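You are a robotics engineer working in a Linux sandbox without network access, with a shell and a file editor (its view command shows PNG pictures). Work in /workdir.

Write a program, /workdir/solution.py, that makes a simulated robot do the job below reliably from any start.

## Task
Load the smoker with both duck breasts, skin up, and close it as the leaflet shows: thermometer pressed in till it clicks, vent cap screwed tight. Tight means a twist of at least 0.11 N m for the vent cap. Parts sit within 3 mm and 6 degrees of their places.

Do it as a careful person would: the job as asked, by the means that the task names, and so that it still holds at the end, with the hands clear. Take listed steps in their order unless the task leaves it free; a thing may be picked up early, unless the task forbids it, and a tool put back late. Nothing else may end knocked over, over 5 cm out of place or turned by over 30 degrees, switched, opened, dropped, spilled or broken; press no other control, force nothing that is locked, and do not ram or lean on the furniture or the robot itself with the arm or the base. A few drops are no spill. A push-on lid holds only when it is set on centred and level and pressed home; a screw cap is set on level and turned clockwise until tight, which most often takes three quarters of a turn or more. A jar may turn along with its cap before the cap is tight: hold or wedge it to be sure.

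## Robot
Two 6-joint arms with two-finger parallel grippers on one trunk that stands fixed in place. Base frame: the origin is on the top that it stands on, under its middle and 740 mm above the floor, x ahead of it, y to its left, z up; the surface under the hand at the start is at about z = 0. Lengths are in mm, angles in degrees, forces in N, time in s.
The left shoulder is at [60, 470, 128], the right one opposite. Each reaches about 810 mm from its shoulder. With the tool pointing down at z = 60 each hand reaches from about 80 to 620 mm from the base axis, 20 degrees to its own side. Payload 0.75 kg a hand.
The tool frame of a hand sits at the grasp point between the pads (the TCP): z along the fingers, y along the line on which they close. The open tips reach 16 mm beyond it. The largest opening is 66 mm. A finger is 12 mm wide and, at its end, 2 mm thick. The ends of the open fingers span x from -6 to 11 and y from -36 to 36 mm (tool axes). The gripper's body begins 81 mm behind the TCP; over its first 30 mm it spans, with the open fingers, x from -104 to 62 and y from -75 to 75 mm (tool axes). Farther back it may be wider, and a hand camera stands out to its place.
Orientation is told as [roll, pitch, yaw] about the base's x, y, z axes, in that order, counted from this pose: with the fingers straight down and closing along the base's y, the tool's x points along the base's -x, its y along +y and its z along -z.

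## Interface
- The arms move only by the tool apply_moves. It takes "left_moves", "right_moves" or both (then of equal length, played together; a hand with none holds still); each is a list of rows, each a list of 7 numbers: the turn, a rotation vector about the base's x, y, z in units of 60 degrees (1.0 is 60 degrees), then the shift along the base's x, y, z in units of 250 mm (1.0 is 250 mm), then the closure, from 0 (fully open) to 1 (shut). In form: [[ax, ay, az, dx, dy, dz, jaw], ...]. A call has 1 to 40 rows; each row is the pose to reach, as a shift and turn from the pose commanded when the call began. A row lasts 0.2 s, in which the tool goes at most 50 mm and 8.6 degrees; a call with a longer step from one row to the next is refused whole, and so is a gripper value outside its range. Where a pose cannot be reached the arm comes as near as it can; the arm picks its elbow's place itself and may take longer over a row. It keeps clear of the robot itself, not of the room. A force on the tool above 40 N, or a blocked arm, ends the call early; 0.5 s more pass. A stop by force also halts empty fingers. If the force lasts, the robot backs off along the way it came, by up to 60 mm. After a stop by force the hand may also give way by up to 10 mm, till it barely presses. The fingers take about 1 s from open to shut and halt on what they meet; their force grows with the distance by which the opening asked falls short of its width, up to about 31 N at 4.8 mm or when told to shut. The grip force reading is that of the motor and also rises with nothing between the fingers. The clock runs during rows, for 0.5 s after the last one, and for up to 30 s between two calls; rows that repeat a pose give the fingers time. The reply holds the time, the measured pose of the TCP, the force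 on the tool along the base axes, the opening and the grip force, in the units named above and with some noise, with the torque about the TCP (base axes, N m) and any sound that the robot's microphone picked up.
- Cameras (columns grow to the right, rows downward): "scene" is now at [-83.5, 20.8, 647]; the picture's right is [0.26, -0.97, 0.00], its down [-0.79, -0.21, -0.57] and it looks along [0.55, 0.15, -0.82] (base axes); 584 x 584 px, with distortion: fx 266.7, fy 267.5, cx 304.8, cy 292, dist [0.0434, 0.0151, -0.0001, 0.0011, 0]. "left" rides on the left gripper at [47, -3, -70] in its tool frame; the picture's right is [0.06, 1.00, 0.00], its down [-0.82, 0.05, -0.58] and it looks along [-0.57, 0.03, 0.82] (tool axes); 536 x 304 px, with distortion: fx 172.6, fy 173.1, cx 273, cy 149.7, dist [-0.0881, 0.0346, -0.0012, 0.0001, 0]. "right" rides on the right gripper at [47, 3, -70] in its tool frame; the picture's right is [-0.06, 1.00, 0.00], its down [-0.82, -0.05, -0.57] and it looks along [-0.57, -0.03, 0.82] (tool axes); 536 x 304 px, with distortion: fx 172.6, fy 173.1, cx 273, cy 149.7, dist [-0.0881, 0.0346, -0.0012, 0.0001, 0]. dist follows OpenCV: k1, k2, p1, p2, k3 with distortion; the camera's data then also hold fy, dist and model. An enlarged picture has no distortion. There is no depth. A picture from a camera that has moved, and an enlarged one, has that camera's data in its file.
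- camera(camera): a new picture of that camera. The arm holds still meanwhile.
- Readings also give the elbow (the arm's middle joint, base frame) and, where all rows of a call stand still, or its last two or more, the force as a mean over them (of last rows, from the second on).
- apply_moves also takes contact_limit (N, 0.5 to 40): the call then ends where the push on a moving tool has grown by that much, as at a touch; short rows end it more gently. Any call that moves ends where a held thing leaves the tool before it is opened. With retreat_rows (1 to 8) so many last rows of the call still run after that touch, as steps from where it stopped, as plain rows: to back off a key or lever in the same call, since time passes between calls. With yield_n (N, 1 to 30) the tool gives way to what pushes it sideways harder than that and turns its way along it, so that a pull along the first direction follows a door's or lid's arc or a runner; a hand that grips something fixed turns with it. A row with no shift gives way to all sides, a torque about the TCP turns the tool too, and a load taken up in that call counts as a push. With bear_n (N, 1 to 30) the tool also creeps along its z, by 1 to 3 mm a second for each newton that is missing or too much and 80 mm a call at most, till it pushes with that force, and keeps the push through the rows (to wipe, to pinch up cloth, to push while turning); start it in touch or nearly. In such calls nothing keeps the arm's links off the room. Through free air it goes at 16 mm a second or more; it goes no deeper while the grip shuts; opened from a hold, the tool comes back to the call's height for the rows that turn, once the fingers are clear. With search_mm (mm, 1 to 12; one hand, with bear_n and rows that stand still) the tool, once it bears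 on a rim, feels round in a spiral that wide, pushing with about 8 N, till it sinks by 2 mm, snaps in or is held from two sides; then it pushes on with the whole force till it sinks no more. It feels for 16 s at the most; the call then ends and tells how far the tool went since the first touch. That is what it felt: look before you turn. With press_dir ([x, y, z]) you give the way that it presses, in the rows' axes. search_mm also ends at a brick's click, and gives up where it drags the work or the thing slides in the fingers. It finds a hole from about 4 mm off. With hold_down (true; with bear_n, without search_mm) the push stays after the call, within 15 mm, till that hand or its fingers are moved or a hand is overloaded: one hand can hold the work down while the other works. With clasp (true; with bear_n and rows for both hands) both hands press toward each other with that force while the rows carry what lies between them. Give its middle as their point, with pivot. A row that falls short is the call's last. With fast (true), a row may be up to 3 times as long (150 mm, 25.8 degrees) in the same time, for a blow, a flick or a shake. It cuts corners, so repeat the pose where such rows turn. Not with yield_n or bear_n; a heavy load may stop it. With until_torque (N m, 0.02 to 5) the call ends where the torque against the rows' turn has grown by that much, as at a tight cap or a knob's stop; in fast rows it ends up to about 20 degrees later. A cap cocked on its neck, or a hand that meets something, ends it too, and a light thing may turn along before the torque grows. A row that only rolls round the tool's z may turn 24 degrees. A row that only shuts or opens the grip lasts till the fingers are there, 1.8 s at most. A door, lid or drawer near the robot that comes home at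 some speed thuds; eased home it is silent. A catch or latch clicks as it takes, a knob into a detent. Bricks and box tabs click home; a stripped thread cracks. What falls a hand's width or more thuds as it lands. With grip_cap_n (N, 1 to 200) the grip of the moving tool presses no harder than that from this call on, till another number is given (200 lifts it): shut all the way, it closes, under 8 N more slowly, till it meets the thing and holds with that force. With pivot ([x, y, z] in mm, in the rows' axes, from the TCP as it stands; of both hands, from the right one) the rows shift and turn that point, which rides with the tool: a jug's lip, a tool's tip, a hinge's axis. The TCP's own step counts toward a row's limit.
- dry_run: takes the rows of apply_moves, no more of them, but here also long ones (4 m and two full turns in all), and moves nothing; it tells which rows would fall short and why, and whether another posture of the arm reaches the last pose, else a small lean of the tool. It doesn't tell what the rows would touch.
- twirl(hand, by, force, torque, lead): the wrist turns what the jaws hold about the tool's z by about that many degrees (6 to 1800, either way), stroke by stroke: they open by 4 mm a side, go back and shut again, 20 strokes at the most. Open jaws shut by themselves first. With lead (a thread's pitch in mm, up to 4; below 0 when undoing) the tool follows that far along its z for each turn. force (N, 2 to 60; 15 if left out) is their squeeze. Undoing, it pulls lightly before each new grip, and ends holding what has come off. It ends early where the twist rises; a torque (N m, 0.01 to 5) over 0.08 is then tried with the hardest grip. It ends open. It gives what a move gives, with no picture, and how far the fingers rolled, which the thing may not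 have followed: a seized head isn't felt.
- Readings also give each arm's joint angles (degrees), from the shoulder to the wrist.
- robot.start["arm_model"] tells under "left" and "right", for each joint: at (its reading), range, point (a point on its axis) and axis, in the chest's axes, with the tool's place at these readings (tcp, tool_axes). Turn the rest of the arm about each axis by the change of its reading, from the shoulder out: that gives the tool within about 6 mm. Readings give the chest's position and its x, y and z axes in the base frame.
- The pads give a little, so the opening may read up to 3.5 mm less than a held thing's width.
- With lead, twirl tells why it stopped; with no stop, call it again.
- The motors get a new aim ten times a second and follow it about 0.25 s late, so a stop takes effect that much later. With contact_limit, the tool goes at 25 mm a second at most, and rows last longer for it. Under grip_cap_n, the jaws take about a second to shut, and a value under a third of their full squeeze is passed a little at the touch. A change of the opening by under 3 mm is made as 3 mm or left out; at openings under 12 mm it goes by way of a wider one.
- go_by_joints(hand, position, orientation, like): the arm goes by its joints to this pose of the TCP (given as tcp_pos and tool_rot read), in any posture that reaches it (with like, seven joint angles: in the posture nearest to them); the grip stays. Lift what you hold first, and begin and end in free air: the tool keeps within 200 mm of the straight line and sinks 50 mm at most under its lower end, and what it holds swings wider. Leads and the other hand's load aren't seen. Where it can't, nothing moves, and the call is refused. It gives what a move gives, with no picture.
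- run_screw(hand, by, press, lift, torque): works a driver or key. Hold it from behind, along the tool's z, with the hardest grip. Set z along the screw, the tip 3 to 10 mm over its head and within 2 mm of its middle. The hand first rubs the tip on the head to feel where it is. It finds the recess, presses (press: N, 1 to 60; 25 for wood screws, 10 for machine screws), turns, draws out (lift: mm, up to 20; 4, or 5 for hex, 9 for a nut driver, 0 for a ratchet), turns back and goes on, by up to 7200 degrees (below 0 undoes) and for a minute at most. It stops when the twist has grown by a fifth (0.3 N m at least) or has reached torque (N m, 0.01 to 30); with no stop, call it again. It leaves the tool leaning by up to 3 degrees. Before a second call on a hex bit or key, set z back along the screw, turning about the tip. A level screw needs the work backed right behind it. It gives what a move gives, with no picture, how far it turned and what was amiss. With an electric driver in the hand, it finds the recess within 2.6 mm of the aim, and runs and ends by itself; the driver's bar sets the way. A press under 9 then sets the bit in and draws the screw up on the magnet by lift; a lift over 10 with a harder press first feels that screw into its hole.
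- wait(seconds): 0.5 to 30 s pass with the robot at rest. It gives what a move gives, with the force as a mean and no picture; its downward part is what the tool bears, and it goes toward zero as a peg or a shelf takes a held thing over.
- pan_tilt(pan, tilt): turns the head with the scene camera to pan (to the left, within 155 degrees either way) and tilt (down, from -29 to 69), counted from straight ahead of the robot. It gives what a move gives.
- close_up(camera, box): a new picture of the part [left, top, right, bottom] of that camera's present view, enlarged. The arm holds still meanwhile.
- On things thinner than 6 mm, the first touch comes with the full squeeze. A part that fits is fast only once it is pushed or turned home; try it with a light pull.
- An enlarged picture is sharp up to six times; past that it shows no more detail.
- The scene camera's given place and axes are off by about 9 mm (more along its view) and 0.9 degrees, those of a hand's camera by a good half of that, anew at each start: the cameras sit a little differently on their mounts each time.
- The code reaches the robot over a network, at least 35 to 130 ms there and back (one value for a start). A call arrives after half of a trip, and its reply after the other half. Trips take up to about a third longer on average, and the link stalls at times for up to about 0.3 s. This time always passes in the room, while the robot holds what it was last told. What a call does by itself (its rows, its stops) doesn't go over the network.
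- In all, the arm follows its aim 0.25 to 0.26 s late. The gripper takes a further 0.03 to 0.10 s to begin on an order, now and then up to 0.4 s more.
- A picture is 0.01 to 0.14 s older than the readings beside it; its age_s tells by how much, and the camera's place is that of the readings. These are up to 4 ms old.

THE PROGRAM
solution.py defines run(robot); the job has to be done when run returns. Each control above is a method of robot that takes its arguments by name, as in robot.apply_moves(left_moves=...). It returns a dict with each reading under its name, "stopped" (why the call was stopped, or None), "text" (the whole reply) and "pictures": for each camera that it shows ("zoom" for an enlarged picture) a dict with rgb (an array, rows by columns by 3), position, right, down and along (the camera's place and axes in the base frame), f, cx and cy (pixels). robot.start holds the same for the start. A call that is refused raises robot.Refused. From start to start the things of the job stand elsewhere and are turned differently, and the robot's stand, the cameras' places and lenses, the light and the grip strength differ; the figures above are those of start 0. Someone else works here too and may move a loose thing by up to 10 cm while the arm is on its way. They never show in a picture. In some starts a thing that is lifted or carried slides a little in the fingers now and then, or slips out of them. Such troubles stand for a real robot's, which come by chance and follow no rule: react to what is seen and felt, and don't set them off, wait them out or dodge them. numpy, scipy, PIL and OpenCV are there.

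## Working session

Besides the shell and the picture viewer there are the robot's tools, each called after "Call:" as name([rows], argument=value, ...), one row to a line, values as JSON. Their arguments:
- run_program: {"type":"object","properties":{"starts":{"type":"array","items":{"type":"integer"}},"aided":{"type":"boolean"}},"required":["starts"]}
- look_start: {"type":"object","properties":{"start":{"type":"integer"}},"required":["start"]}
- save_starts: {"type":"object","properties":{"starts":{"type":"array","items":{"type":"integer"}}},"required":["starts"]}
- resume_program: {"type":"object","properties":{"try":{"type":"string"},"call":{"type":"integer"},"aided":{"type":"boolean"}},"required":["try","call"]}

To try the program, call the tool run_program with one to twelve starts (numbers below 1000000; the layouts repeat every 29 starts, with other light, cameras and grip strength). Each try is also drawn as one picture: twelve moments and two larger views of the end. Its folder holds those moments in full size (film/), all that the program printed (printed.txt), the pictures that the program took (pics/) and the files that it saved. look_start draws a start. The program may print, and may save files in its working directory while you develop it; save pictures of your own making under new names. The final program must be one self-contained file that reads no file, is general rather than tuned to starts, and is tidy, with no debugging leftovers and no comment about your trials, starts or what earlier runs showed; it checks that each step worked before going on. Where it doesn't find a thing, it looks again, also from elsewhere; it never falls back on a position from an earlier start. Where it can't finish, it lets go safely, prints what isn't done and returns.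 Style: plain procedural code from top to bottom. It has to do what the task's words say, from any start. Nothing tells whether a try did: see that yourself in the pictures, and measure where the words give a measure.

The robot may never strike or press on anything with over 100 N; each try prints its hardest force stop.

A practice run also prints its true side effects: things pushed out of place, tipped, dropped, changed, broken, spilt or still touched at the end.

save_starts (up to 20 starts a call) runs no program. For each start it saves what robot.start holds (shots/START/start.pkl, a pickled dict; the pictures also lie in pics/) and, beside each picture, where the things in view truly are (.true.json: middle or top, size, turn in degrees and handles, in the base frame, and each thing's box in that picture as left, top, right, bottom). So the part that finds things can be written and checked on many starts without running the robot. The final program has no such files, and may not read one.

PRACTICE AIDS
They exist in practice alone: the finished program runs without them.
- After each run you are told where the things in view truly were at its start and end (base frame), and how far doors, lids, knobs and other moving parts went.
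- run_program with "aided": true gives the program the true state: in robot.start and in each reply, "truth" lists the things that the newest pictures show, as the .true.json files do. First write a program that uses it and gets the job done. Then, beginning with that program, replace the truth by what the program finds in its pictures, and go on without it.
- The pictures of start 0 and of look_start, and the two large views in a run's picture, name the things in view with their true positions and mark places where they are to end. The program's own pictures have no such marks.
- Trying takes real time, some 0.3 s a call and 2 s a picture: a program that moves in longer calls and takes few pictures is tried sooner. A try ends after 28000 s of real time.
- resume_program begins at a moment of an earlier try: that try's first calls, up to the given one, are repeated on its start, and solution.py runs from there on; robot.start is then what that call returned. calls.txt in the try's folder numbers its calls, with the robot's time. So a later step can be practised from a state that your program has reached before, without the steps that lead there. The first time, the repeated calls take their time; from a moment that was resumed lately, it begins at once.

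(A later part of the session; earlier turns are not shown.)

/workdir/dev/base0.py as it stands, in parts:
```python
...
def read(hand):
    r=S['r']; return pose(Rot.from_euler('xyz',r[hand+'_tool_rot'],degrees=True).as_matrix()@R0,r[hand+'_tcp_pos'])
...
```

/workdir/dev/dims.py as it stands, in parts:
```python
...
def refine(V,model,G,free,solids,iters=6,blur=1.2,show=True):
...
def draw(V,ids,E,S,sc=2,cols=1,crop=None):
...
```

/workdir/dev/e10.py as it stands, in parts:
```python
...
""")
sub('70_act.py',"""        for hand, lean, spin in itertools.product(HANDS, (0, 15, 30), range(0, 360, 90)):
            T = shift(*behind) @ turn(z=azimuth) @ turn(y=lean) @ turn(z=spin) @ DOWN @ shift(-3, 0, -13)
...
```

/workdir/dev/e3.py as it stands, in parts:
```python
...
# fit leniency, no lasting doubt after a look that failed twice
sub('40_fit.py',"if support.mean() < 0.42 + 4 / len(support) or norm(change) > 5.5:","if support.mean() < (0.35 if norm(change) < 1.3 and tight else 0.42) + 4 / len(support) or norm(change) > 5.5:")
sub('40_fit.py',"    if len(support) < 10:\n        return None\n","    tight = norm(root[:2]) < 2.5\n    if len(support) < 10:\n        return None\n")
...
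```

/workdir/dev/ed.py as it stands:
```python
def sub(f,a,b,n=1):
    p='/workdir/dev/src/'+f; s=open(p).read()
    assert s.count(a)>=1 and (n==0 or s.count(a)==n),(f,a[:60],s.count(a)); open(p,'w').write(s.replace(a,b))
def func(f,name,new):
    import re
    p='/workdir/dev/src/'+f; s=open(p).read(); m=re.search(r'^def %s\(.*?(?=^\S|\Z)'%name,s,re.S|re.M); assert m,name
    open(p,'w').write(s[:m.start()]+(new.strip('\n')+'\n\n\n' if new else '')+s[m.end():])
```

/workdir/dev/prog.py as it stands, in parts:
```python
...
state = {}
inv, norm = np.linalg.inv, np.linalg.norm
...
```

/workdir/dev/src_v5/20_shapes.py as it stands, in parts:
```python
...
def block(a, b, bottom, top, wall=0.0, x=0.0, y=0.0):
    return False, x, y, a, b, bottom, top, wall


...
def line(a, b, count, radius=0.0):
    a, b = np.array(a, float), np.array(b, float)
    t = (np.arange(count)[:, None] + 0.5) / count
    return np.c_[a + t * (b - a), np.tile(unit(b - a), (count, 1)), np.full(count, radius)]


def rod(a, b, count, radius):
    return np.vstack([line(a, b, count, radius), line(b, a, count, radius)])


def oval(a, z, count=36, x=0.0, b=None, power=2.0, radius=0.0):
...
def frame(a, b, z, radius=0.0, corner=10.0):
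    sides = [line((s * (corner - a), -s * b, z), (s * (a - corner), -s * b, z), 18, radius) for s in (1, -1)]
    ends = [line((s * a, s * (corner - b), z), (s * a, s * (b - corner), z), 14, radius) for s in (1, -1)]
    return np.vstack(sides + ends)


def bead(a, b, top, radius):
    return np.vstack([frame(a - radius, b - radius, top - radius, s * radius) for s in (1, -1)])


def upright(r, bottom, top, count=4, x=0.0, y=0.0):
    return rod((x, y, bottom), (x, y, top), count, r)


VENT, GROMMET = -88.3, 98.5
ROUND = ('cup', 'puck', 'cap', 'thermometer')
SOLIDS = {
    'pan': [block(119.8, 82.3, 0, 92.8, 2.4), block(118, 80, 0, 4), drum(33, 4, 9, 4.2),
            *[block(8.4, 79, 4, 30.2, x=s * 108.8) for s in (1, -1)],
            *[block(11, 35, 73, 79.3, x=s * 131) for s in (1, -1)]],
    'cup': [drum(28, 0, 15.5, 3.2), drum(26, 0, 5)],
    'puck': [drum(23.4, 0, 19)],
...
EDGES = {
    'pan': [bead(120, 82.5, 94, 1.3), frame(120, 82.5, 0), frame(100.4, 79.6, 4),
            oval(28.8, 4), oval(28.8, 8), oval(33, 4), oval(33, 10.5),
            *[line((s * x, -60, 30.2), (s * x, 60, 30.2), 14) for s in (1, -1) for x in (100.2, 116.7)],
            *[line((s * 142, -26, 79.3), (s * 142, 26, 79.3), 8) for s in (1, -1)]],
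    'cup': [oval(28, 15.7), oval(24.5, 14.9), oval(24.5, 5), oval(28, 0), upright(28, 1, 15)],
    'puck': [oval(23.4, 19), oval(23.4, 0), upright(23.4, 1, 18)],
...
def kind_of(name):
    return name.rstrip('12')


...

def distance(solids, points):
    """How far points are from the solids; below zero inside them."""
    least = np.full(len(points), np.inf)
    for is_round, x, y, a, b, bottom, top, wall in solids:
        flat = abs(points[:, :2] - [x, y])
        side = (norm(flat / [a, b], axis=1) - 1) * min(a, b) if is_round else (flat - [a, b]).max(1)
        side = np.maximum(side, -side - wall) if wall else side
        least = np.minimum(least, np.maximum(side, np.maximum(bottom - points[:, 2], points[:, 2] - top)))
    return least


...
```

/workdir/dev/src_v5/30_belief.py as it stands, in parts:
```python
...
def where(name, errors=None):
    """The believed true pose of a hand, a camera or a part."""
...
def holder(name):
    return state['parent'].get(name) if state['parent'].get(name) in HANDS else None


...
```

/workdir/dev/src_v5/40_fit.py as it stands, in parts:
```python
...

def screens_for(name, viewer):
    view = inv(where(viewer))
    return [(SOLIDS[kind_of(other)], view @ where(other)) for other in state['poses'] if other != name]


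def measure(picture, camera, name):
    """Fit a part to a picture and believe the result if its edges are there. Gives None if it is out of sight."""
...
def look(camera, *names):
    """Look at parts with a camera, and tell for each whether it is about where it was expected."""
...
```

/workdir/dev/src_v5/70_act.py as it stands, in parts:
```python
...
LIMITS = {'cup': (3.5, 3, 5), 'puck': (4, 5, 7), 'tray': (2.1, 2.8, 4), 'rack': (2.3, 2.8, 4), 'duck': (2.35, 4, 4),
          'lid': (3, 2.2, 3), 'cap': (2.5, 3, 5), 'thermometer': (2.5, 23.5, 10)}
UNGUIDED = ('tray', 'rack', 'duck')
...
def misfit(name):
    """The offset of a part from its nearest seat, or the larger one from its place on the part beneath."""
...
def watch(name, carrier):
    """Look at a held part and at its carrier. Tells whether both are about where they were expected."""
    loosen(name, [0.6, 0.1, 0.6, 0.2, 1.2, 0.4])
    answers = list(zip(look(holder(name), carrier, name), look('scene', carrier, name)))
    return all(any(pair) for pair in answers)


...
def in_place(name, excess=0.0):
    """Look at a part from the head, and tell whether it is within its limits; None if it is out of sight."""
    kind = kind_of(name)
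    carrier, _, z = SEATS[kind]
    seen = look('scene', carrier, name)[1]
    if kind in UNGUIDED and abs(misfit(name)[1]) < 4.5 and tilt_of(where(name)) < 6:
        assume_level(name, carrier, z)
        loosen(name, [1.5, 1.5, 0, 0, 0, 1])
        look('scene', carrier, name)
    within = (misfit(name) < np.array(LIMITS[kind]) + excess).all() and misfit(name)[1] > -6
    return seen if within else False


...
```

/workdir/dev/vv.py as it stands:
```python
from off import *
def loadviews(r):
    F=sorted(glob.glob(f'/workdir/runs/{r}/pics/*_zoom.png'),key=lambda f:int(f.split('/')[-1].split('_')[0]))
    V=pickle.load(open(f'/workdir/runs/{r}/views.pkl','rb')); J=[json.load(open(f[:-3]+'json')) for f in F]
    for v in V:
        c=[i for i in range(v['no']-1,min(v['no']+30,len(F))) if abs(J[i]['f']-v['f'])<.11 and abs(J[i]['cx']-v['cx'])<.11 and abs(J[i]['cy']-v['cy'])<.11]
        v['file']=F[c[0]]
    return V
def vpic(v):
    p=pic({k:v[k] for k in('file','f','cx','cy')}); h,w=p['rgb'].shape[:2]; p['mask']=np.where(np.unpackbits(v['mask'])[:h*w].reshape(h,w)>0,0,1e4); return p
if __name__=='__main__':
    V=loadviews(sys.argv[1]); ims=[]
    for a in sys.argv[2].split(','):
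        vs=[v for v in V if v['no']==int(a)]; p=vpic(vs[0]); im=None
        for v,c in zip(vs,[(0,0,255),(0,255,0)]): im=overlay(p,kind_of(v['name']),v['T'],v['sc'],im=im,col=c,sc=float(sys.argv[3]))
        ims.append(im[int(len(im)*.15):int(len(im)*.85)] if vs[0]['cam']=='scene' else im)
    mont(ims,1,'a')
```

```bash
cd /workdir/dev; cat lg2.py; sed -n '/^\[43[0-9]\]/,/^\[52[0-9]\]/p' ../runs/028_start322/log.txt | grep -v '^\S* *jaw' | cut -c1-150 | head -120
```

```text
# python lg2.py RUN START [t0 t1]: medium log of recoveries
import sys,re
t0,t1=(float(x) for x in (sys.argv[3:5] or (0,1e9)))
for l in open(f'/workdir/runs/{sys.argv[1]}_start{sys.argv[2]}/log.txt'):
    m=re.match(r'\[(\d+)\] +(.*)',l)
    if not m or not t0<=int(m.group(1))<=t1: continue
    w=m.group(2); k=w.split()[0] if w else ''
    if k in('off','jaw','R','LOCATE_PAN','TAKE_STOCK','RECOVER','TRAVEL','INSPECT') or k.startswith('see#'): continue
    if k in('CLOSE_IN','LOCATE','IN_PLACE','CALIBRATE_ARM','CALIBRATE_FINGERS') and 'True' in w or k=='detect' and int(m.group(1))<45: continue
    w=re.sub(r' cpu \d+','',w); w=re.sub(r'(\d)\.\d\b',r'\1',w) if k not in('detect','hunt') else re.sub(r'(\d)\.\d(?= )',r'\1',w)
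    w=w.replace('stopped in row','').replace('the commanded pose is now the measured one','').replace('thermometer','th').replace(' believed',' bel').replace('tilt ','t').replace('yaw ','y').replace('centre','c')
    print(m.group(1),w[:105])
[436]   see#301 l pan none q0.00 n0 m0.0 d 0.0 0.0 0.0 0.0 0.0 0.0
[436]   see#301 l lid ok q0.69 n51 m0.4 d 0.1 -0.0 0.2 -0.1 0.2 -0.0
[436]   see#302 s pan FAIL q0.39 n67 m0.5 d -0.1 0.0 -0.1 0.0 -0.0 -0.0
[436]   see#302 s pan ok q0.53 n88 m1.2 d -0.4 -5.7 -0.0 0.0 0.0 0.3
[436]   see#302 s lid ok q0.76 n138 m2.8 d -2.1 -2.7 -0.6 -0.1 -0.2 0.3
[437]   see#303 l pan none q0.00 n0 m0.0 d 0.0 0.0 0.0 0.0 0.0 0.0
[437]   see#303 l lid ok q0.65 n54 m0.5 d 0.1 0.1 0.0 -0.1 0.1 -0.2
[437]   see#304 s pan ok q0.65 n52 m0.4 d -0.0 -0.0 0.0 0.0 0.0 -0.1
[437]   see#304 s lid ok q0.77 n134 m1.2 d 0.4 -0.5 0.8 0.0 -0.2 0.1
[437]   off lid 0.3 19.1 0.5 xy 0.3 -0.2 F (-5.9, np.float64(0.17))
[440]   see#305 l pan none q0.00 n0 m0.0 d 0.0 0.0 0.0 0.0 0.0 0.0
[440]   see#305 l lid ok q0.71 n54 m0.5 d 0.2 0.1 -0.1 -0.1 0.1 -0.1
[440]   see#306 s pan ok q0.67 n68 m1.4 d 0.0 -0.5 0.0 0.1 0.0 -0.0
[440]   see#306 s lid ok q0.81 n134 m1.3 d 0.4 -0.6 0.5 -0.0 -0.4 0.1
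[440]   off lid 0.7 11.7 0.6 xy 0.7 0.2 F (-10.6, np.float64(0.16))
[442]   see#307 l pan none q0.00 n0 m0.0 d 0.0 0.0 0.0 0.0 0.0 0.0
[442]   see#307 l lid ok q0.73 n54 m0.8 d -0.4 -0.3 -0.0 -0.5 0.6 -0.1
[442]   see#308 s pan ok q0.66 n51 m0.2 d 0.0 -0.0 0.0 0.0 0.0 -0.0
[442]   see#308 s lid ok q0.82 n133 m1.2 d -0.1 -0.4 0.1 0.0 -0.3 0.2
[442]   off lid 2.3 3.2 0.9 xy 2.0 -1.1 F (3.4, np.float64(0.15))
[448]   see#309 l pan none q0.00 n0 m0.0 d 0.0 0.0 0.0 0.0 0.0 0.0
[448]   see#309 l lid ok q0.59 n52 m1.1 d -0.2 0.0 0.2 -0.4 1.0 -0.1
[448]   see#310 s pan ok q0.49 n62 m0.6 d -0.1 -0.1 -0.1 -0.0 -0.0 0.0
[448]   see#310 s lid ok q0.74 n132 m2.1 d -0.8 -0.6 -0.3 -0.3 -0.0 0.4
[448]   off lid 2.8 1.2 1.6 xy 0.9 -2.6 F (-2.5, np.float64(0.16))
[448] PUT lid True cpu 64
[452]   see#311 l pan none q0.60 n22 m1.5 d 1.5 0.7 1.3 0.0 -0.2 0.0
[452]   see#311 l lid ok q0.74 n114 m1.7 d -0.1 0.3 3.3 -2.1 -0.1 0.1
[457]   see#312 s pan ok q0.52 n64 m1.0 d 0.1 -0.2 0.0 0.1 0.0 -0.1
[457]   see#312 s lid ok q0.81 n223 m0.8 d 0.8 -0.6 0.3 -0.1 -0.2 -0.0
[457]   off lid 2.8 2.6 2.1 xy 1.3 -2.4 F 
[457]   off lid 2.8 2.6 2.1 xy 1.3 -2.4 F 
[457] IN_PLACE lid False cpu 64
[457]   off lid 2.8 2.6 2.1 xy 1.3 -2.4 F 
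[457]   off lid 2.8 2.6 2.1 xy 1.3 -2.4 F 
[457] SEATED lid left False cpu 64
[457] TRUE lid 1.4 -7.9 90.5 yaw -0 tilt 3 | believed 1.3 -2.4 90.1 tilt 2
[457]   see#326 s pan ok q0.58 n68 m0.9 d -0.0 -0.2 -0.1 0.1 -0.0 -0.0
[457] LOCATE_PAN True cpu 65
[457]   see#327 s cap ok q0.84 n64 m0.3 d 0.2 -0.1 -0.6 0.0 0.0 0.0
[457]   see#328 s thermometer ok q0.72 n99 m0.2 d 0.4 -0.2 -0.5 -0.0 -0.1 0.0
[457]   detect lid scene #314 0.11 329.7 -39.3 4.0 yaw 0 tilt 3
[457]   see#329 s lid ok q0.82 n223 m0.1 d -0.1 -0.3 0.0 -0.2 0.1 0.0
[457] TAKE_STOCK lid True cpu 68
[457] RECOVER lid True cpu 68
[457] TRUE lid 1.4 -7.9 90.5 yaw -0 tilt 3 centre 352.0 229.0 110.0 | believed 1.7 -2.3 89.7 tilt 2
[457]   off lid 2.9 2.2 2.0 xy 1.7 -2.3 F 
[457]   off lid 2.9 2.2 2.0 xy 1.7 -2.3 F 
[457]   see#331 s pan ok q0.56 n68 m0.6 d -0.0 -0.2 -0.1 0.0 -0.0 -0.0
[457]   see#331 s lid ok q0.81 n223 m0.1 d 0.0 0.0 -0.0 -0.0 -0.0 0.0
[457]   off lid 2.9 2.2 2.0 xy 1.7 -2.3 F 
[457]   off lid 2.9 2.2 2.0 xy 1.7 -2.3 F 
[457] IN_PLACE lid False cpu 69
[457]   see#332 s lid ok q0.82 n223 m0.0 d -0.0 -0.0 0.0 -0.0 0.0 -0.0
[457] LOCATE lid True cpu 69
[457] PLAN lid left seat lean 0 0.0 0.0 87.5 0 span 417
[467]   see#333 l lid ok q0.69 n122 m1.0 d -0.0 0.4 0.5 -0.1 0.2 0.2
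[469]   see#334 l lid ok q0.70 n109 m1.0 d -0.1 0.1 0.6 -0.1 0.3 -0.1
[470]   see#335 l lid ok q0.66 n96 m0.7 d -0.2 -0.4 0.4 0.0 -0.0 -0.0
[470] CLOSE_IN lid left True cpu 70
[473]   see#336 l lid ok q0.79 n65 m0.3 d 0.2 -0.1 -0.2 0.2 0.1 -0.3
[473] TAKE lid left True cpu 70
[473] PLAN lid left seat lean 0 0.0 0.0 87.5 0 span 426
[475]   see#337 l pan none q0.00 n0 m0.0 d 0.0 0.0 0.0 0.0 0.0 0.0
[475]   see#337 l lid ok q0.78 n66 m0.2 d 0.1 0.0 0.0 0.0 0.0 0.0
[475]   see#338 s pan ok q0.62 n52 m0.3 d -0.0 0.0 -0.0 0.0 0.0 -0.0
[475]   see#338 s lid ok q0.84 n131 m1.2 d 0.1 -1.0 0.4 -0.4 -0.2 0.2
[476]   see#339 l pan none q0.00 n0 m0.0 d 0.0 0.0 0.0 0.0 0.0 0.0
[476]   see#339 l lid ok q0.77 n66 m0.2 d -0.0 0.0 0.0 -0.0 0.0 -0.1
[476]   see#340 s pan ok q0.64 n52 m0.3 d -0.0 0.0 -0.0 0.0 0.0 -0.0
[476]   see#340 s lid ok q0.81 n136 m0.7 d 0.2 0.1 0.4 -0.1 -0.1 0.0
[476]   off lid 0.4 20.4 0.4 xy 0.1 0.3 F (-1.1, np.float64(0.13))
[480]   see#341 l pan none q0.00 n0 m0.0 d 0.0 0.0 0.0 0.0 0.0 0.0
[480]   see#341 l lid ok q0.73 n66 m0.2 d 0.0 -0.0 -0.0 0.1 0.1 -0.1
[480]   see#342 s pan ok q0.59 n60 m0.6 d 0.0 -0.1 0.0 0.1 0.0 -0.0
[480]   see#342 s lid ok q0.86 n134 m0.5 d 0.1 -0.1 0.0 -0.1 -0.1 0.1
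[480]   off lid 0.6 11.1 0.3 xy 0.5 0.2 F (-4.7, np.float64(0.13))
[482]   see#343 l pan none q0.00 n0 m0.0 d 0.0 0.0 0.0 0.0 0.0 0.0
[482]   see#343 l lid ok q0.73 n65 m1.4 d -0.0 -0.5 0.3 -0.7 -0.1 -0.1
[482]   see#344 s pan ok q0.57 n42 m0.2 d -0.0 0.1 0.0 -0.0 -0.0 -0.0
[482]   see#344 s lid ok q0.83 n132 m1.0 d 0.4 -0.3 0.4 -0.4 -0.1 0.1
[482]   off lid 1.2 1.5 1.4 xy 0.2 -1.2 F (6.0, np.float64(0.13))
[482] PUT lid True cpu 72
[486]   see#345 l pan none q0.00 n0 m0.0 d 0.0 0.0 0.0 0.0 0.0 0.0
[486]   see#345 l lid ok q0.73 n110 m1.6 d -0.2 0.3 2.7 -2.1 0.0 0.2
[490]   see#346 s pan ok q0.55 n50 m0.7 d 0.1 0.0 0.1 0.0 0.1 -0.0
[490]   see#346 s lid ok q0.81 n224 m1.1 d 0.1 -0.6 0.3 0.0 -0.3 -0.2
[490]   off lid 1.3 2.3 2.0 xy -0.1 -1.3 F 
[490]   off lid 1.3 2.3 2.0 xy -0.1 -1.3 F 
[490] IN_PLACE lid False cpu 72
[490]   off lid 1.3 2.3 2.0 xy -0.1 -1.3 F 
[490]   off lid 1.3 2.3 2.0 xy -0.1 -1.3 F 
[490] SEATED lid left False cpu 72
[490] TRUE lid -0.5 -7.3 90.5 yaw -0 tilt 3 | believed -0.1 -1.3 89.8 tilt 2
[490]   see#360 s pan ok q0.66 n62 m0.2 d -0.0 0.0 -0.0 -0.0 0.0 0.0
[490] LOCATE_PAN True cpu 72
[490]   see#361 s cap ok q0.84 n64 m0.2 d 0.2 -0.0 -0.4 0.0 0.0 0.0
[490]   see#362 s thermometer ok q0.72 n99 m0.2 d 0.2 -0.2 -0.3 -0.0 -0.1 0.0
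[490]   detect lid scene #348 0.11 329.3 -39.4 4.0 yaw 0 tilt 3
[490]   see#363 s lid ok q0.81 n224 m0.2 d -0.3 -0.4 0.1 -0.6 0.2 0.0
[490] TAKE_STOCK lid True cpu 75
[490] RECOVER lid True cpu 75
[490] TRUE lid -0.5 -7.3 90.5 yaw -0 tilt 3 centre 350.0 229.0 110.0 | believed -0.0 -1.3 89.7 tilt 2
[490]   off lid 1.3 2.2 2.0 xy -0.0 -1.3 F 
[490]   off lid 1.3 2.2 2.0 xy -0.0 -1.3 F 
[490]   see#365 s pan ok q0.66 n61 m0.9 d 0.1 0.0 0.1 0.0 0.1 -0.0
[490]   see#365 s lid ok q0.82 n224 m0.1 d 0.0 -0.0 -0.0 0.0 -0.0 -0.0
[490]   off lid 1.3 2.1 2.0 xy -0.0 -1.3 F 
[490]   off lid 1.3 2.1 2.0 xy -0.0 -1.3 F 
[490]   off lid 1.3 2.1 2.0 xy -0.0 -1.3 F 
[490]   off lid 1.3 2.1 2.0 xy -0.0 -1.3 F 
[490] IN_PLACE lid True cpu 76
[490] INSTALL lid True cpu 76
[500]   detect thermometer right #378 0.53 266.3 -221.0 5.3 yaw 0 tilt 4
[500]   detect thermometer right #379 0.47 266.6 -224.4 6.9 yaw -0 tilt 1
[500]   see#380 r thermometer ok q0.63 n96 m0.2 d -1.0 -0.1 0.6 -0.0 1.0 -0.0
[500] INSPECT thermometer True cpu 77
[500] LOCATE thermometer True cpu 77
[500] PLAN thermometer left seat lean 48 98.5 0.0 -15.5 0 span 576
[511]   see#381 l thermometer ok q0.57 n112 m1.5 d -4.2 -3.2 2.7 -0.5 -0.1 -0.3
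```

```bash
cd /workdir/dev; sed -n '/^\[42[0-9]\]/,/^\[436\]/p' ../runs/028_start322/log.txt | grep -v '^\S* *jaw' | cut -c1-110 | tail -8;  grep ' s pan' ../runs/028_start322/log.txt | awk '{print $1,$2,$5,$6,$7,$10,$11}' | tail -42 | head -24 | paste - - - ; cat sv.py; python sv.py 1 3 028_322:302 028_322:304 028_322:346
```

```text
[420]   see#298 l lid ok q0.77 n114 m0.3 d -0.0 -0.1 -0.1 0.1 0.0 0.1
[421]   see#299 l lid ok q0.73 n109 m0.8 d 0.6 0.5 0.2 -0.1 -0.0 -0.1
[421] CLOSE_IN lid left True cpu 61
[425]   see#300 l lid ok q0.78 n52 m0.4 d -0.0 0.3 0.2 -0.1 0.0 0.0
[425] TAKE lid left True cpu 61
[425] PLAN lid left seat lean 0 0.0 0.0 87.5 0 span 530
[436]   see#301 l pan none q0.00 n0 m0.0 d 0.0 0.0 0.0 0.0 0.0 0.0
[281] see#191 ok q0.69 n127 -0.1 -0.1	[283] see#193 ok q0.67 n107 -0.1 -0.0	[286] see#195 ok q0.65 n103 -0.1 -0.0
[294] see#197 ok q0.72 n173 0.0 -0.1	[294] see#198 ok q0.72 n173 0.0 -0.1	[294] see#200 ok q0.72 n173 -0.0 -0.1
[294] see#201 ok q0.71 n173 0.0 -0.1	[313] see#220 ok q0.76 n149 -0.0 -0.1	[314] see#222 ok q0.75 n149 -0.0 -0.1
[318] see#224 ok q0.73 n140 -0.0 -0.1	[324] see#226 ok q0.71 n138 -0.1 -0.1	[333] see#228 ok q0.72 n173 0.0 -0.0
[333] see#229 ok q0.71 n173 -0.0 -0.0	[333] see#243 ok q0.71 n173 -0.0 -0.0	[333] see#249 ok q0.71 n173 0.0 -0.0
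[333] see#250 ok q0.71 n173 0.0 -0.0	[354] see#259 ok q0.73 n149 -0.0 0.0	[356] see#261 ok q0.75 n148 -0.0 0.0
[358] see#263 ok q0.74 n141 -0.0 0.0	[363] see#265 ok q0.75 n139 -0.0 -0.0	[372] see#267 ok q0.71 n173 0.0 -0.0
[372] see#268 ok q0.71 n173 -0.0 -0.0	[372] see#270 ok q0.71 n173 -0.0 -0.0	[372] see#271 ok q0.72 n173 0.0 -0.0
# python sv.py scale cols run:no run:no ...
from vv import *
ims=[]; C={}
for a in sys.argv[3:]:
    r,no=a.split(':'); r=glob.glob(f'../runs/{r[:3]}_start{r[4:]}')[0].split('/')[-1]
    V=C.get(r) or C.setdefault(r,loadviews(r)); vs=[v for v in V if v['no']==int(no)]; p=vpic(vs[0]); im=None; sc=float(sys.argv[1])
    for v,c in zip(vs,[(0,0,255),(0,255,0),(255,0,255)]): im=overlay(p,kind_of(v['name']),v['T'],v['sc'],im=im,col=c,sc=sc)
    if vs[0]['cam']=='scene': im=cv2.resize(im,None,fx=.8,fy=.8,interpolation=cv2.INTER_AREA); im=im[(len(im)-int(380*sc))//2:][:int(380*sc)].copy()
    cv2.putText(im,a+' '+' '.join(f"{v['name']} {v['q']:.2f}" for v in vs),(4,16),0,.5,(0,255,255),1); ims.append(im)
mont(ims,int(sys.argv[2]),'a')
```

View /workdir/view/a.png

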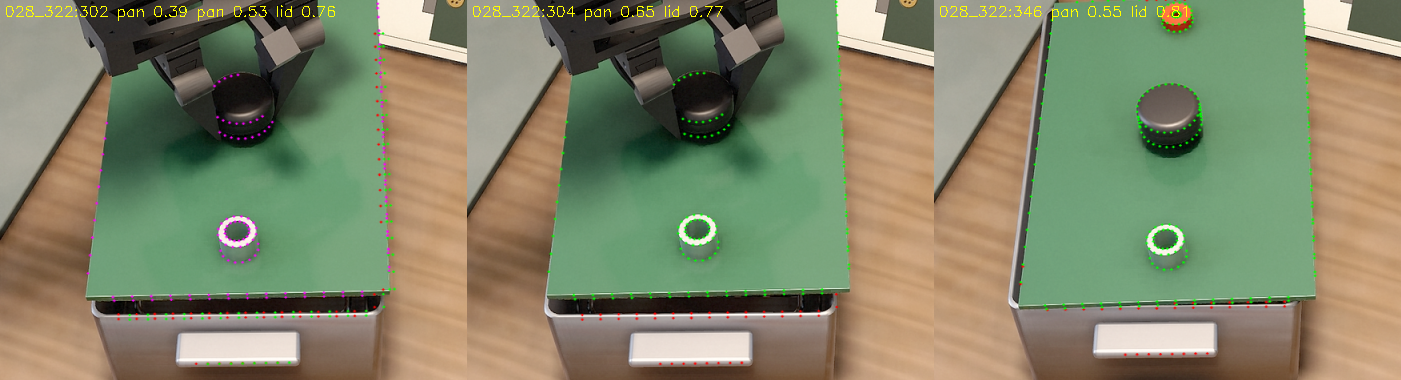

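```bash
cd /workdir/dev; cat vv.py; cat dims.py | head -50; cat > t29.py <<'E'
# believed offsets at the seat check against the truth
import glob,re,sys,numpy as np
out={}
for f in sorted(sum((glob.glob(f'/workdir/runs/{a}_*/log.txt') for a in sys.argv[2:]),[])):
    L=open(f).read().split('\n')
    for i,l in enumerate(L):
        w=l.split()
        if len(w)>3 and w[1]=='SEATED' and w[2].startswith(sys.argv[1]):
            o=[x for x in L[i-6:i] if ' off '+w[2] in x]; t=[x for x in L[i+1:i+3] if 'TRUE '+w[2][:4] in x]
            if o and t: print(f.split('/')[3][-3:],w[4][0],' '.join(o[-1].split()[3:6]),'/',' '.join(t[0].split()[3:6]),t[0].split()[9],end=' | ')
E
python t29.py lid 025 026 028
```

```text
from off import *
def loadviews(r):
    F=sorted(glob.glob(f'/workdir/runs/{r}/pics/*_zoom.png'),key=lambda f:int(f.split('/')[-1].split('_')[0]))
    V=pickle.load(open(f'/workdir/runs/{r}/views.pkl','rb')); J=[json.load(open(f[:-3]+'json')) for f in F]
    for v in V:
        c=[i for i in range(v['no']-1,min(v['no']+30,len(F))) if abs(J[i]['f']-v['f'])<.11 and abs(J[i]['cx']-v['cx'])<.11 and abs(J[i]['cy']-v['cy'])<.11]
        v['file']=F[c[0]]
    return V
def vpic(v):
    p=pic({k:v[k] for k in('file','f','cx','cy')}); h,w=p['rgb'].shape[:2]; p['mask']=np.where(np.unpackbits(v['mask'])[:h*w].reshape(h,w)>0,0,1e4); return p
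if __name__=='__main__':
    V=loadviews(sys.argv[1]); ims=[]
    for a in sys.argv[2].split(','):
        vs=[v for v in V if v['no']==int(a)]; p=vpic(vs[0]); im=None
        for v,c in zip(vs,[(0,0,255),(0,255,0)]): im=overlay(p,kind_of(v['name']),v['T'],v['sc'],im=im,col=c,sc=float(sys.argv[3]))
        ims.append(im[int(len(im)*.15):int(len(im)*.85)] if vs[0]['cam']=='scene' else im)
    mont(ims,1,'a')
# refine part dimensions over many fitted views
from vv import *
state['random']=np.random.default_rng(0)
def getviews(kind,runs,survey=True,maxn=60,minq=.4):
    V=[]
    if survey:
        for v in pickle.load(open('/workdir/dev/allv.pkl','rb')):
            if v['kind']==kind and v['q']>minq: V.append(dict(p=pic(v['p']),T=v['T'],sc=v['sc'],cam=v['p']['cam'],id=v['run'][-2:]))
    V=V[::max(1,len(V)*2//maxn)]
    for r in runs:
        W=[v for v in loadviews(r) if kind_of(v['name'])==kind and v['q']>minq and not(r[:3]=='012' and v['no']>68)]; last=None
        for v in W:
            if last is not None and any(apart(x,v['T'])[0]<6 for x in last): continue
            last=(last or [])+[v['T']]; V.append(dict(p=vpic(v),T=v['T'],sc=v['sc'],cam=v['cam'],id=f"{r[:3]}#{v['no']}"))
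    return V
def refine(V,model,G,free,solids,iters=6,blur=1.2,show=True):
    root=np.diag([2,2,2,1,1,1.])
    for it in range(iters):
        E=np.vstack(model(G)); S=solids(G); A=np.eye(len(free))/4; b=np.zeros(len(free)); qs=[]
        gid=np.concatenate([np.full(len(e),i) for i,e in enumerate(model(G))]); stat={}
        for v in V:
            p=v['p']; c,_,sup=fit([(p,E)],v['T'],root,S,v['sc'],rounds=((True,1.6),(False,1.2),(False,.9)) if it in(0,3) else ((False,1.2),(False,.9)))
            if len(sup)<20: continue
            T=v['T']=v['T']@twist(root@c); eye=inv(T)[:3,3]; qs.append(sup.mean())
            pts,px,nr=samples(p,E,S,v['sc'],T); allp=outline(E,eye)[0]; idx=[int(np.argmin(norm(allp-x,axis=1))) for x in pts]
            Jp=np.array([((project(p,carry(T@twist(d),pts))-px)*nr).sum(1)/.02 for d in np.eye(6)*.02]).T
            Jg=np.array([((project(p,carry(T,outline(np.vstack(model({**G,k:G[k]+.05})),eye)[0][idx]))-px)*nr).sum(1)/.05 for k in free]).T
            off,w=edge_candidates(p,px,nr,6); m=w*np.exp(-.5*(off/(blur*1.3))**2); k=m.argmax(1); r=off[np.arange(len(k)),k]; w=m.max(1)
            for g,x in zip(gid[idx],(w*np.exp(-.5*(r/.9)**2+.5*(r/(blur*1.3))**2))): stat.setdefault(g,[]).append(x)
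            J=np.c_[Jp,Jg]; H=(J.T*w)@J/4; g=(J.T*w)@r/4; H[:6,:6]+=np.eye(6)*.01; K=H[6:,:6]@inv(H[:6,:6])
            A+=H[6:,6:]-K@H[:6,6:]; b+=g[6:]-K@g[:6]
        d=np.linalg.solve(A,b)*1.3
        for k,x in zip(free,d): G[k]+=x
        if show and it in(0,iters-1): print(it,f'q {np.mean(qs):.3f}',{k:round(float(G[k]),1) for k in free})
    print('sd',np.sqrt(np.diag(inv(A)))*10); print('support',{int(g):f'{np.mean(x):.2f}/{len(x)}' for g,x in sorted(stat.items())})
    return G
def draw(V,ids,E,S,sc=2,cols=1,crop=None):
    ims=[]
    for i in ids:
        v=V[i]; p=v['p']; im=cv2.resize((255*(p['rgb'][:,:,::-1]/255.)**.75).astype(np.uint8),None,fx=sc,fy=sc,interpolation=cv2.INTER_CUBIC)
        _,px,_=samples(p,E,S,v['sc'],v['T'])
        for u in px: cv2.circle(im,tuple(np.round(((u+.5)*sc-.5)*8).astype(int)),9,(0,0,255),-1,cv2.LINE_AA,3)
        if v['cam']=='scene': im=im[int(len(im)*.2):int(len(im)*.8)]
        cv2.putText(im,v['id'],(4,16),0,.5,(0,255,255),1); ims.append(im)
    mont(ims,cols,'a')
def repose(V,E,S,root=np.diag([2,2,2,1,1,1.])):
    qs=[]
    for v in V:
        c,_,sup=fit([(v['p'],E)],v['T'],root,S,v['sc'],rounds=((True,1.6),(False,1.2),(False,.9)))
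        v['T']=v['T']@twist(root@c); v['q']=sup.mean() if len(sup) else 0; qs.append(v['q'])
203 T 1.0 -1.2 0.1 / 1.0 -1.0 87.5 0 | 208 T 0.9 -0.3 0.1 / 0.0 -1.0 87.5 0 | 209 T 0.4 -0.0 0.3 / 0.8 -0.6 87.5 0 | 211 T 0.8 0.1 0.3 / 1.3 0.5 87.5 0 | 212 T 1.1 -1.2 0.4 / 1.0 1.0 87.5 0 | 214 T 0.7 0.7 0.5 / 0.7 0.7 87.5 0 | 217 T 0.4 0.6 0.3 / 0.0 0.0 87.5 0 | 218 T 0.3 -1.0 0.3 / 0.0 0.0 87.5 0 | 220 T 0.5 0.3 0.3 / 1.0 0.3 87.5 0 | 221 T 0.7 0.4 0.6 / 0.0 -1.0 87.5 0 | 222 T 0.3 -0.9 0.5 / 0.0 0.0 87.5 0 | 223 T 1.4 1.3 0.3 / 0.0 0.0 87.5 0 | 224 T 0.9 -0.7 0.3 / -1.0 -1.0 87.5 0 | 225 T 1.1 0.8 0.2 / -0.0 -0.0 87.5 0 | 226 T 1.7 0.2 0.2 / 0.1 1.0 87.5 0 | 227 T 0.6 -0.1 0.4 / 0.7 1.2 87.5 0 | 228 T 0.8 1.2 0.7 / 1.1 0.9 87.5 0 | 229 T 0.6 0.8 0.4 / 0.9 1.1 87.5 0 | 230 T 0.7 -1.1 0.4 / -0.0 -1.0 87.5 0 | 231 T 1.6 0.3 0.4 / -0.7 -1.2 87.5 0 | 232 T 2.4 1.5 0.3 / 0.0 0.0 87.5 0 | 319 T 0.6 -0.1 0.2 / 0.0 1.0 87.5 0 | 321 T 0.4 -0.4 0.1 / 0.0 1.0 87.5 0 | 322 F 2.8 2.6 2.1 / 1.4 -7.9 90.5 3 | 322 F 1.3 2.3 2.0 / -0.5 -7.3 90.5 3 | 324 T 0.4 -0.1 0.2 / 0.0 -0.0 87.5 0 | 325 T 0.9 -1.3 0.6 / -0.6 -0.8 87.5 0 | 328 T 0.6 -0.7 0.2 / 0.0 0.0 87.5 0 | 329 T 0.2 0.2 0.4 / 1.0 0.2 87.5 0 | 334 T 0.2 -0.5 0.3 / -1.0 1.0 87.5 0 | 336 T 1.2 -0.5 0.3 / 0.6 -1.9 87.5 0 | 339 T 1.1 -0.7 0.5 / 0.9 -0.4 87.5 0 | 344 T 1.0 0.2 0.3 / 0.1 1.0 87.5 0 | 347 T 0.3 0.6 0.2 / 1.0 0.3 87.5 0 | 
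```

```bash
cd /workdir/dev; cat > d_pan2.py <<'E'
from dims import *
V=[]
for r in sorted(glob.glob('/workdir/runs/028_*'))[:12]:
    W=[v for v in loadviews(r.split('/')[-1]) if v['name']=='pan' and v['q']>.55 and v['no']<60]
    s=[v for v in W if v['cam']=='scene'][:1]; h=[v for v in W if v['cam']!='scene'][:4:3]
    V+=[dict(p=vpic(v),T=v['T'],sc=v['sc'],cam=v['cam'],id=f"{r[-3:]}#{v['no']}") for v in s+h]
def arcs(a,b,r,z,rad):
    o=oval(r,z,12,radius=rad); o[:,:2]+=np.sign(o[:,:2])*[a-r,b-r]; return o
def model(G):
    return [EDGES['pan'],
      np.vstack([line((s*125,t*G['hw'],79.3),(s*138,t*G['hw'],79.3),4) for s in(1,-1) for t in(1,-1)]),
      np.vstack([upright(G['rc'],10,85,8,s*(120-G['rc']),t*(82.5-G['rc'])) for s in(1,-1) for t in(1,-1)]),
      np.vstack([arcs(118.7,81.2,G['rb'],92.7,k*1.3) for k in(1,-1)]),
      np.vstack([line((s*142,-26,G['hb']),(s*142,26,G['hb']),8) for s in(1,-1)])]
S=[block(119.8,74,0,92.8,2.4)]+SOLIDS['pan'][1:]
S=lambda G:[block(116,78.5,0,92.8,.7)]+SOLIDS['pan'][1:3]+[block(10,G['hw']-1,74,79.3,x=s*131) for s in(1,-1)]
G=refine(V,model,dict(hw=35,rc=8,rb=6,hb=73),['hw','rc','rb','hb'],S,iters=8)
draw(V,[0,1,3,6],np.vstack(model(G)[1:]),S(G),sc=1.4,cols=2)
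E
python d_pan2.py
```

```text
0 q 0.594 {'hw': 34.4, 'rc': 8.0, 'rb': 6.4, 'hb': 74.8}
7 q 0.602 {'hw': 34.1, 'rc': 8.2, 'rb': 6.6, 'hb': 74.6}
sd [0.9 1.3 2.1 2.6]
support {0: '0.65/11769', 1: '0.40/411', 2: '0.20/1683', 3: '0.64/600', 4: '0.77/139'}
```

View /workdir/view/a.png

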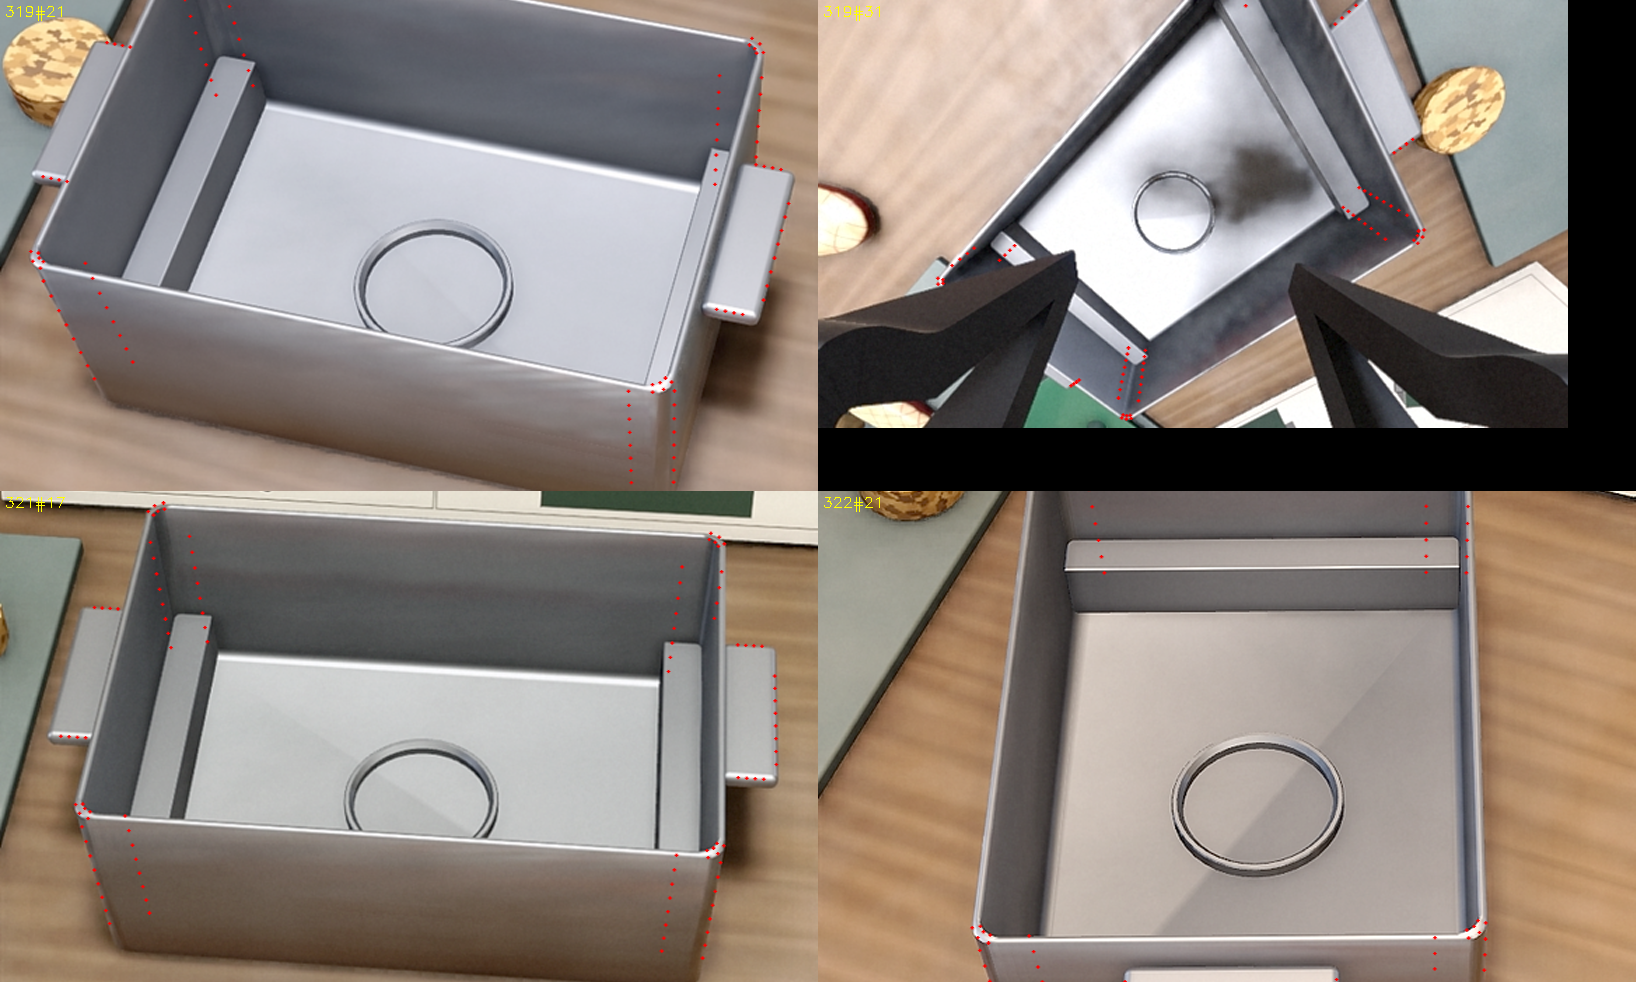

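```bash
cd /workdir/dev; python - <<'E'
s=open('d_pan2.py').read()
a=s.index('def model(G)')
s=s[:a]+'''def model(G):
    r=G['hr']
    return [EDGES['pan'][:-16],
      np.vstack([rod((s*124,t*(G['hw']-r),G['hz']),(s*139,t*(G['hw']-r),G['hz']),5,r) for s in(1,-1) for t in(1,-1)]),
      np.vstack([rod((s*(G['hx']-r),-30,G['hz']),(s*(G['hx']-r),30,G['hz']),8,r) for s in(1,-1)]),
      np.vstack([arcs(118.7,81.2,G['rb'],92.7,k*1.3) for k in(1,-1)])]
S=lambda G:SOLIDS['pan'][:-2]+[block(9.5,G['hw']-2.5,G['hz']-G['hr']+.5,G['hz']+G['hr']-.5,x=s*129.5) for s in(1,-1)]
G=refine(V,model,dict(hw=35,hr=3,hz=76.2,hx=142,rb=6),['hw','hr','hz','hx','rb'],S,iters=10)
draw(V,[0,1,3,6],np.vstack(model(G)[1:]),S(G),sc=1.1,cols=2)
'''
open('d_pan2.py','w').write(s)
E
python d_pan2.py
```

```text
0 q 0.700 {'hw': 34.8, 'hr': 2.8, 'hz': 76.3, 'hx': 142.2, 'rb': 6.6}
9 q 0.701 {'hw': 34.7, 'hr': 2.3, 'hz': 76.9, 'hx': 142.6, 'rb': 6.8}
sd [0.8 0.9 1.2 0.8 2.2]
support {0: '0.70/10021', 1: '0.57/404', 2: '0.60/445', 3: '0.63/600'}
```

```bash
cd /workdir/dev; cat > e11.py <<'E'
from ed import *
sub('20_shapes.py',"""def bead(a, b, top, radius):
    return np.vstack([frame(a - radius, b - radius, top - radius, s * radius) for s in (1, -1)])
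""","""def bead(a, b, top, radius):
    return np.vstack([frame(a - radius, b - radius, top - radius, s * radius) for s in (1, -1)])


def bends(a, b, z, corner, radius):
    arcs = np.vstack([oval(corner, z, 12, radius=s * radius) for s in (1, -1)])
    arcs[:, :2] += np.sign(arcs[:, :2]) * [a - corner, b - corner]
    return arcs
""")
sub('20_shapes.py',"*[block(11, 35, 73, 79.3, x=s * 131) for s in (1, -1)]],","*[block(10.8, 33.7, 74.4, 79.5, x=s * 130.8) for s in (1, -1)]],")
sub('20_shapes.py',"""    'pan': [bead(120, 82.5, 94, 1.3), frame(120, 82.5, 0), frame(100.4, 79.6, 4),
""","""    'pan': [bead(120, 82.5, 94, 1.3), bends(118.7, 81.2, 92.7, 6.8, 1.3), frame(120, 82.5, 0), frame(100.4, 79.6, 4),
""")
sub('20_shapes.py',"""            *[line((s * 142, -26, 79.3), (s * 142, 26, 79.3), 8) for s in (1, -1)]],
""","""            *[rod((s * 140.3, -30, 76.9), (s * 140.3, 30, 76.9), 8, 2.3) for s in (1, -1)],
            *[rod((s * 124, y, 76.9), (s * 139, y, 76.9), 6, 2.3) for s in (1, -1) for y in (32.4, -32.4)]],
""")
sub('20_shapes.py',"""def distance(solids, points):""","""def grown(solids, by):
    return [(is_round, x, y, a + by, b + by, bottom - by, top + by, wall and wall + 2 * by) for is_round, x, y, a, b, bottom, top, wall in solids]


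def distance(solids, points):""")
func('40_fit.py','screens_for','''
def screens_for(name, viewer):
    """The other parts, which may hide this one. Held ones count as larger, since their places are less sure."""
    view = inv(where(viewer))
    return [(grown(SOLIDS[kind_of(other)], 2.5 * bool(holder(other))), view @ where(other)) for other in state['poses'] if other != name]
''')
sub('70_act.py',"zip(look(holder(name), carrier, name), look('scene', carrier, name))","zip(look(holder(name), name, carrier), look('scene', name, carrier))")
sub('70_act.py',"'lid': (3, 2.2, 3),","'lid': (3, 2.2, 1.3),")
sub('70_act.py',"(misfit(name) < np.array(LIMITS[kind]) + excess).all()","(misfit(name) - [excess, 0, 0] < LIMITS[kind]).all()")
E
python e11.py; ./build.sh; python lg2.py 028 339 680 990 | cut -c1-110; grep -E 'see#.* thermometer' ../runs/028_start339/log.txt | sed -n '1,200p' | awk '{print $1,$2,$3,$5,$6,$7}' | tail -32 | head -20 | paste - - - -
```

```text
681 PUT lid True
697 SEATED lid right True
697 TRUE lid 0 -0 87 y-0 t0 | bel 0 -0 86 t0
697 INSTALL lid True
702 detect th left #368 0.17 663 304 6 y93 t86
702 detect th left #369 0.00 638 289 10 y92 t87
717 detect th right #370 0.07 571 131 6 y-120 t57
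717 detect th right #371 0.05 512 96 -1 y0 t46
730 detect th left #372 0.12 514 -5 100 y-110 t80
730 detect th left #373 0.02 504 -40 -0 y1 t43
738 detect th left #374 0.22 200 274 4 y-0 t2
738 detect th left #375 0.13 200 274 4 y-0 t4
751 detect th right #376 0.15 216 -152 3 y-0 t3
751 detect th right #377 0.35 224 -167 11 y90 t58
758 detect th right #379 0.10 223 -262 4 y-0 t2
758 detect th right #380 0.07 220 -260 4 y-0 t3
758 LOCATE th False
766 detect th scene #381 0.15 389 -665 0 y97 t67
766 hunt th scene #381 0.39 246 38 145 y-16 t116
766 detect th scene #381 0.24 162 32 100 y13 t63
766 detect holder scene #381 0.72 260 -379 9 y-0 t1
766 TRUE th -181 -414 -3 y-137 t61 c 362 -381 22 | bel -96 13 139 t117
782 detect th left #393 0.28 249 23 5 y-150 t60
782 hunt th left #393 -0.26 273 -44 2 y1 t56
782 detect th left #394 0.19 250 21 5 y-152 t66
782 hunt th left #394 0.51 257 34 81 y1 t79
782 PLAN th left seat lean 56 98 0 -15 -30 span 421
810 CLOSE_IN th left False
813 TAKE th left False
820 detect th scene #397 0.15 389 -665 0 y97 t67
820 hunt th scene #397 0.13 156 2 74 y2 t65
820 detect th scene #397 0.38 163 8 99 y28 t63
820 TRUE th -181 -414 -3 y-137 t61 c 362 -381 22 | bel -177 16 102 t63
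838 detect th left #409 0.23 228 -91 4 y-0 t2
838 hunt th left #409 0.26 253 57 24 y-14 t93
838 detect th left #410 -0.04 232 19 99 y148 t57
838 hunt th left #410 0.23 170 25 90 y-8 t89
838 PLAN th left seat lean 64 98 0 -15 -165 span 458
865 CLOSE_IN th left False
868 TAKE th left False
875 detect th scene #413 0.15 394 -591 7 y-88 t65
875 hunt th scene #413 0.12 159 -3 72 y-1 t65
875 detect th scene #413 0.38 163 8 98 y28 t63
875 TRUE th -181 -414 -3 y-137 t61 c 362 -381 22 | bel -177 17 101 t63
895 detect th left #425 0.22 228 -92 4 y-0 t3
895 hunt th left #425 0.25 252 59 22 y-13 t94
895 detect th left #426 -0.03 214 4 98 y118 t61
895 hunt th left #426 0.51 251 88 52 y-5 t92
895 PLAN th none
895 NUDGE th None
938 detect th scene #428 0.16 394 -591 7 y-88 t65
938 hunt th scene #428 0.13 155 3 74 y-3 t65
938 detect th scene #428 0.38 163 8 99 y28 t63
938 TRUE th -181 -414 -3 y-137 t61 c 362 -381 22 | bel -177 18 101 t63
958 detect th left #440 0.22 228 -91 4 y0 t3
958 hunt th left #440 0.22 248 68 54 y-14 t94
958 detect th left #441 0.12 228 -91 3 y-0 t3
958 hunt th left #441 0.41 250 -109 82 y-5 t131
958 PLAN th right hand lean 156 260 0 260 60 span 369
977 CLOSE_IN th right False
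980 TAKE th right False
985 detect th scene #444 0.16 389 -665 0 y98 t67
985 hunt th scene #444 0.12 140 0 105 y11 t65
985 detect th scene #444 0.38 162 8 99 y28 t63
985 TRUE th -181 -414 -3 y-137 t61 c 362 -381 22 | bel -177 15 102 t63
[1069] see#486 s ok q0.63 n134	[1087] see#490 l ok q0.62 n108	[1102] see#491 l FAIL q0.12 n83	[1102] see#491 l FAIL q0.13 n64
[1112] see#502 s ok q0.50 n139	[1130] see#506 l ok q0.51 n119	[1145] see#507 l FAIL q0.06 n65	[1145] see#507 l FAIL q0.08 n69
[1156] see#518 s ok q0.54 n140	[1172] see#522 l FAIL q0.45 n117	[1172] see#522 l FAIL q0.45 n117	[1199] see#523 l FAIL q0.38 n89
[1199] see#523 l FAIL q0.40 n89	[1207] see#534 s ok q0.53 n139	[1236] see#540 l ok q0.48 n128	[1247] see#543 l ok q0.51 n126
[1264] see#544 l FAIL q0.07 n95	[1264] see#544 l FAIL q0.08 n97	[1274] see#555 s ok q0.56 n140	[1322] see#563 r ok q0.49 n128
```

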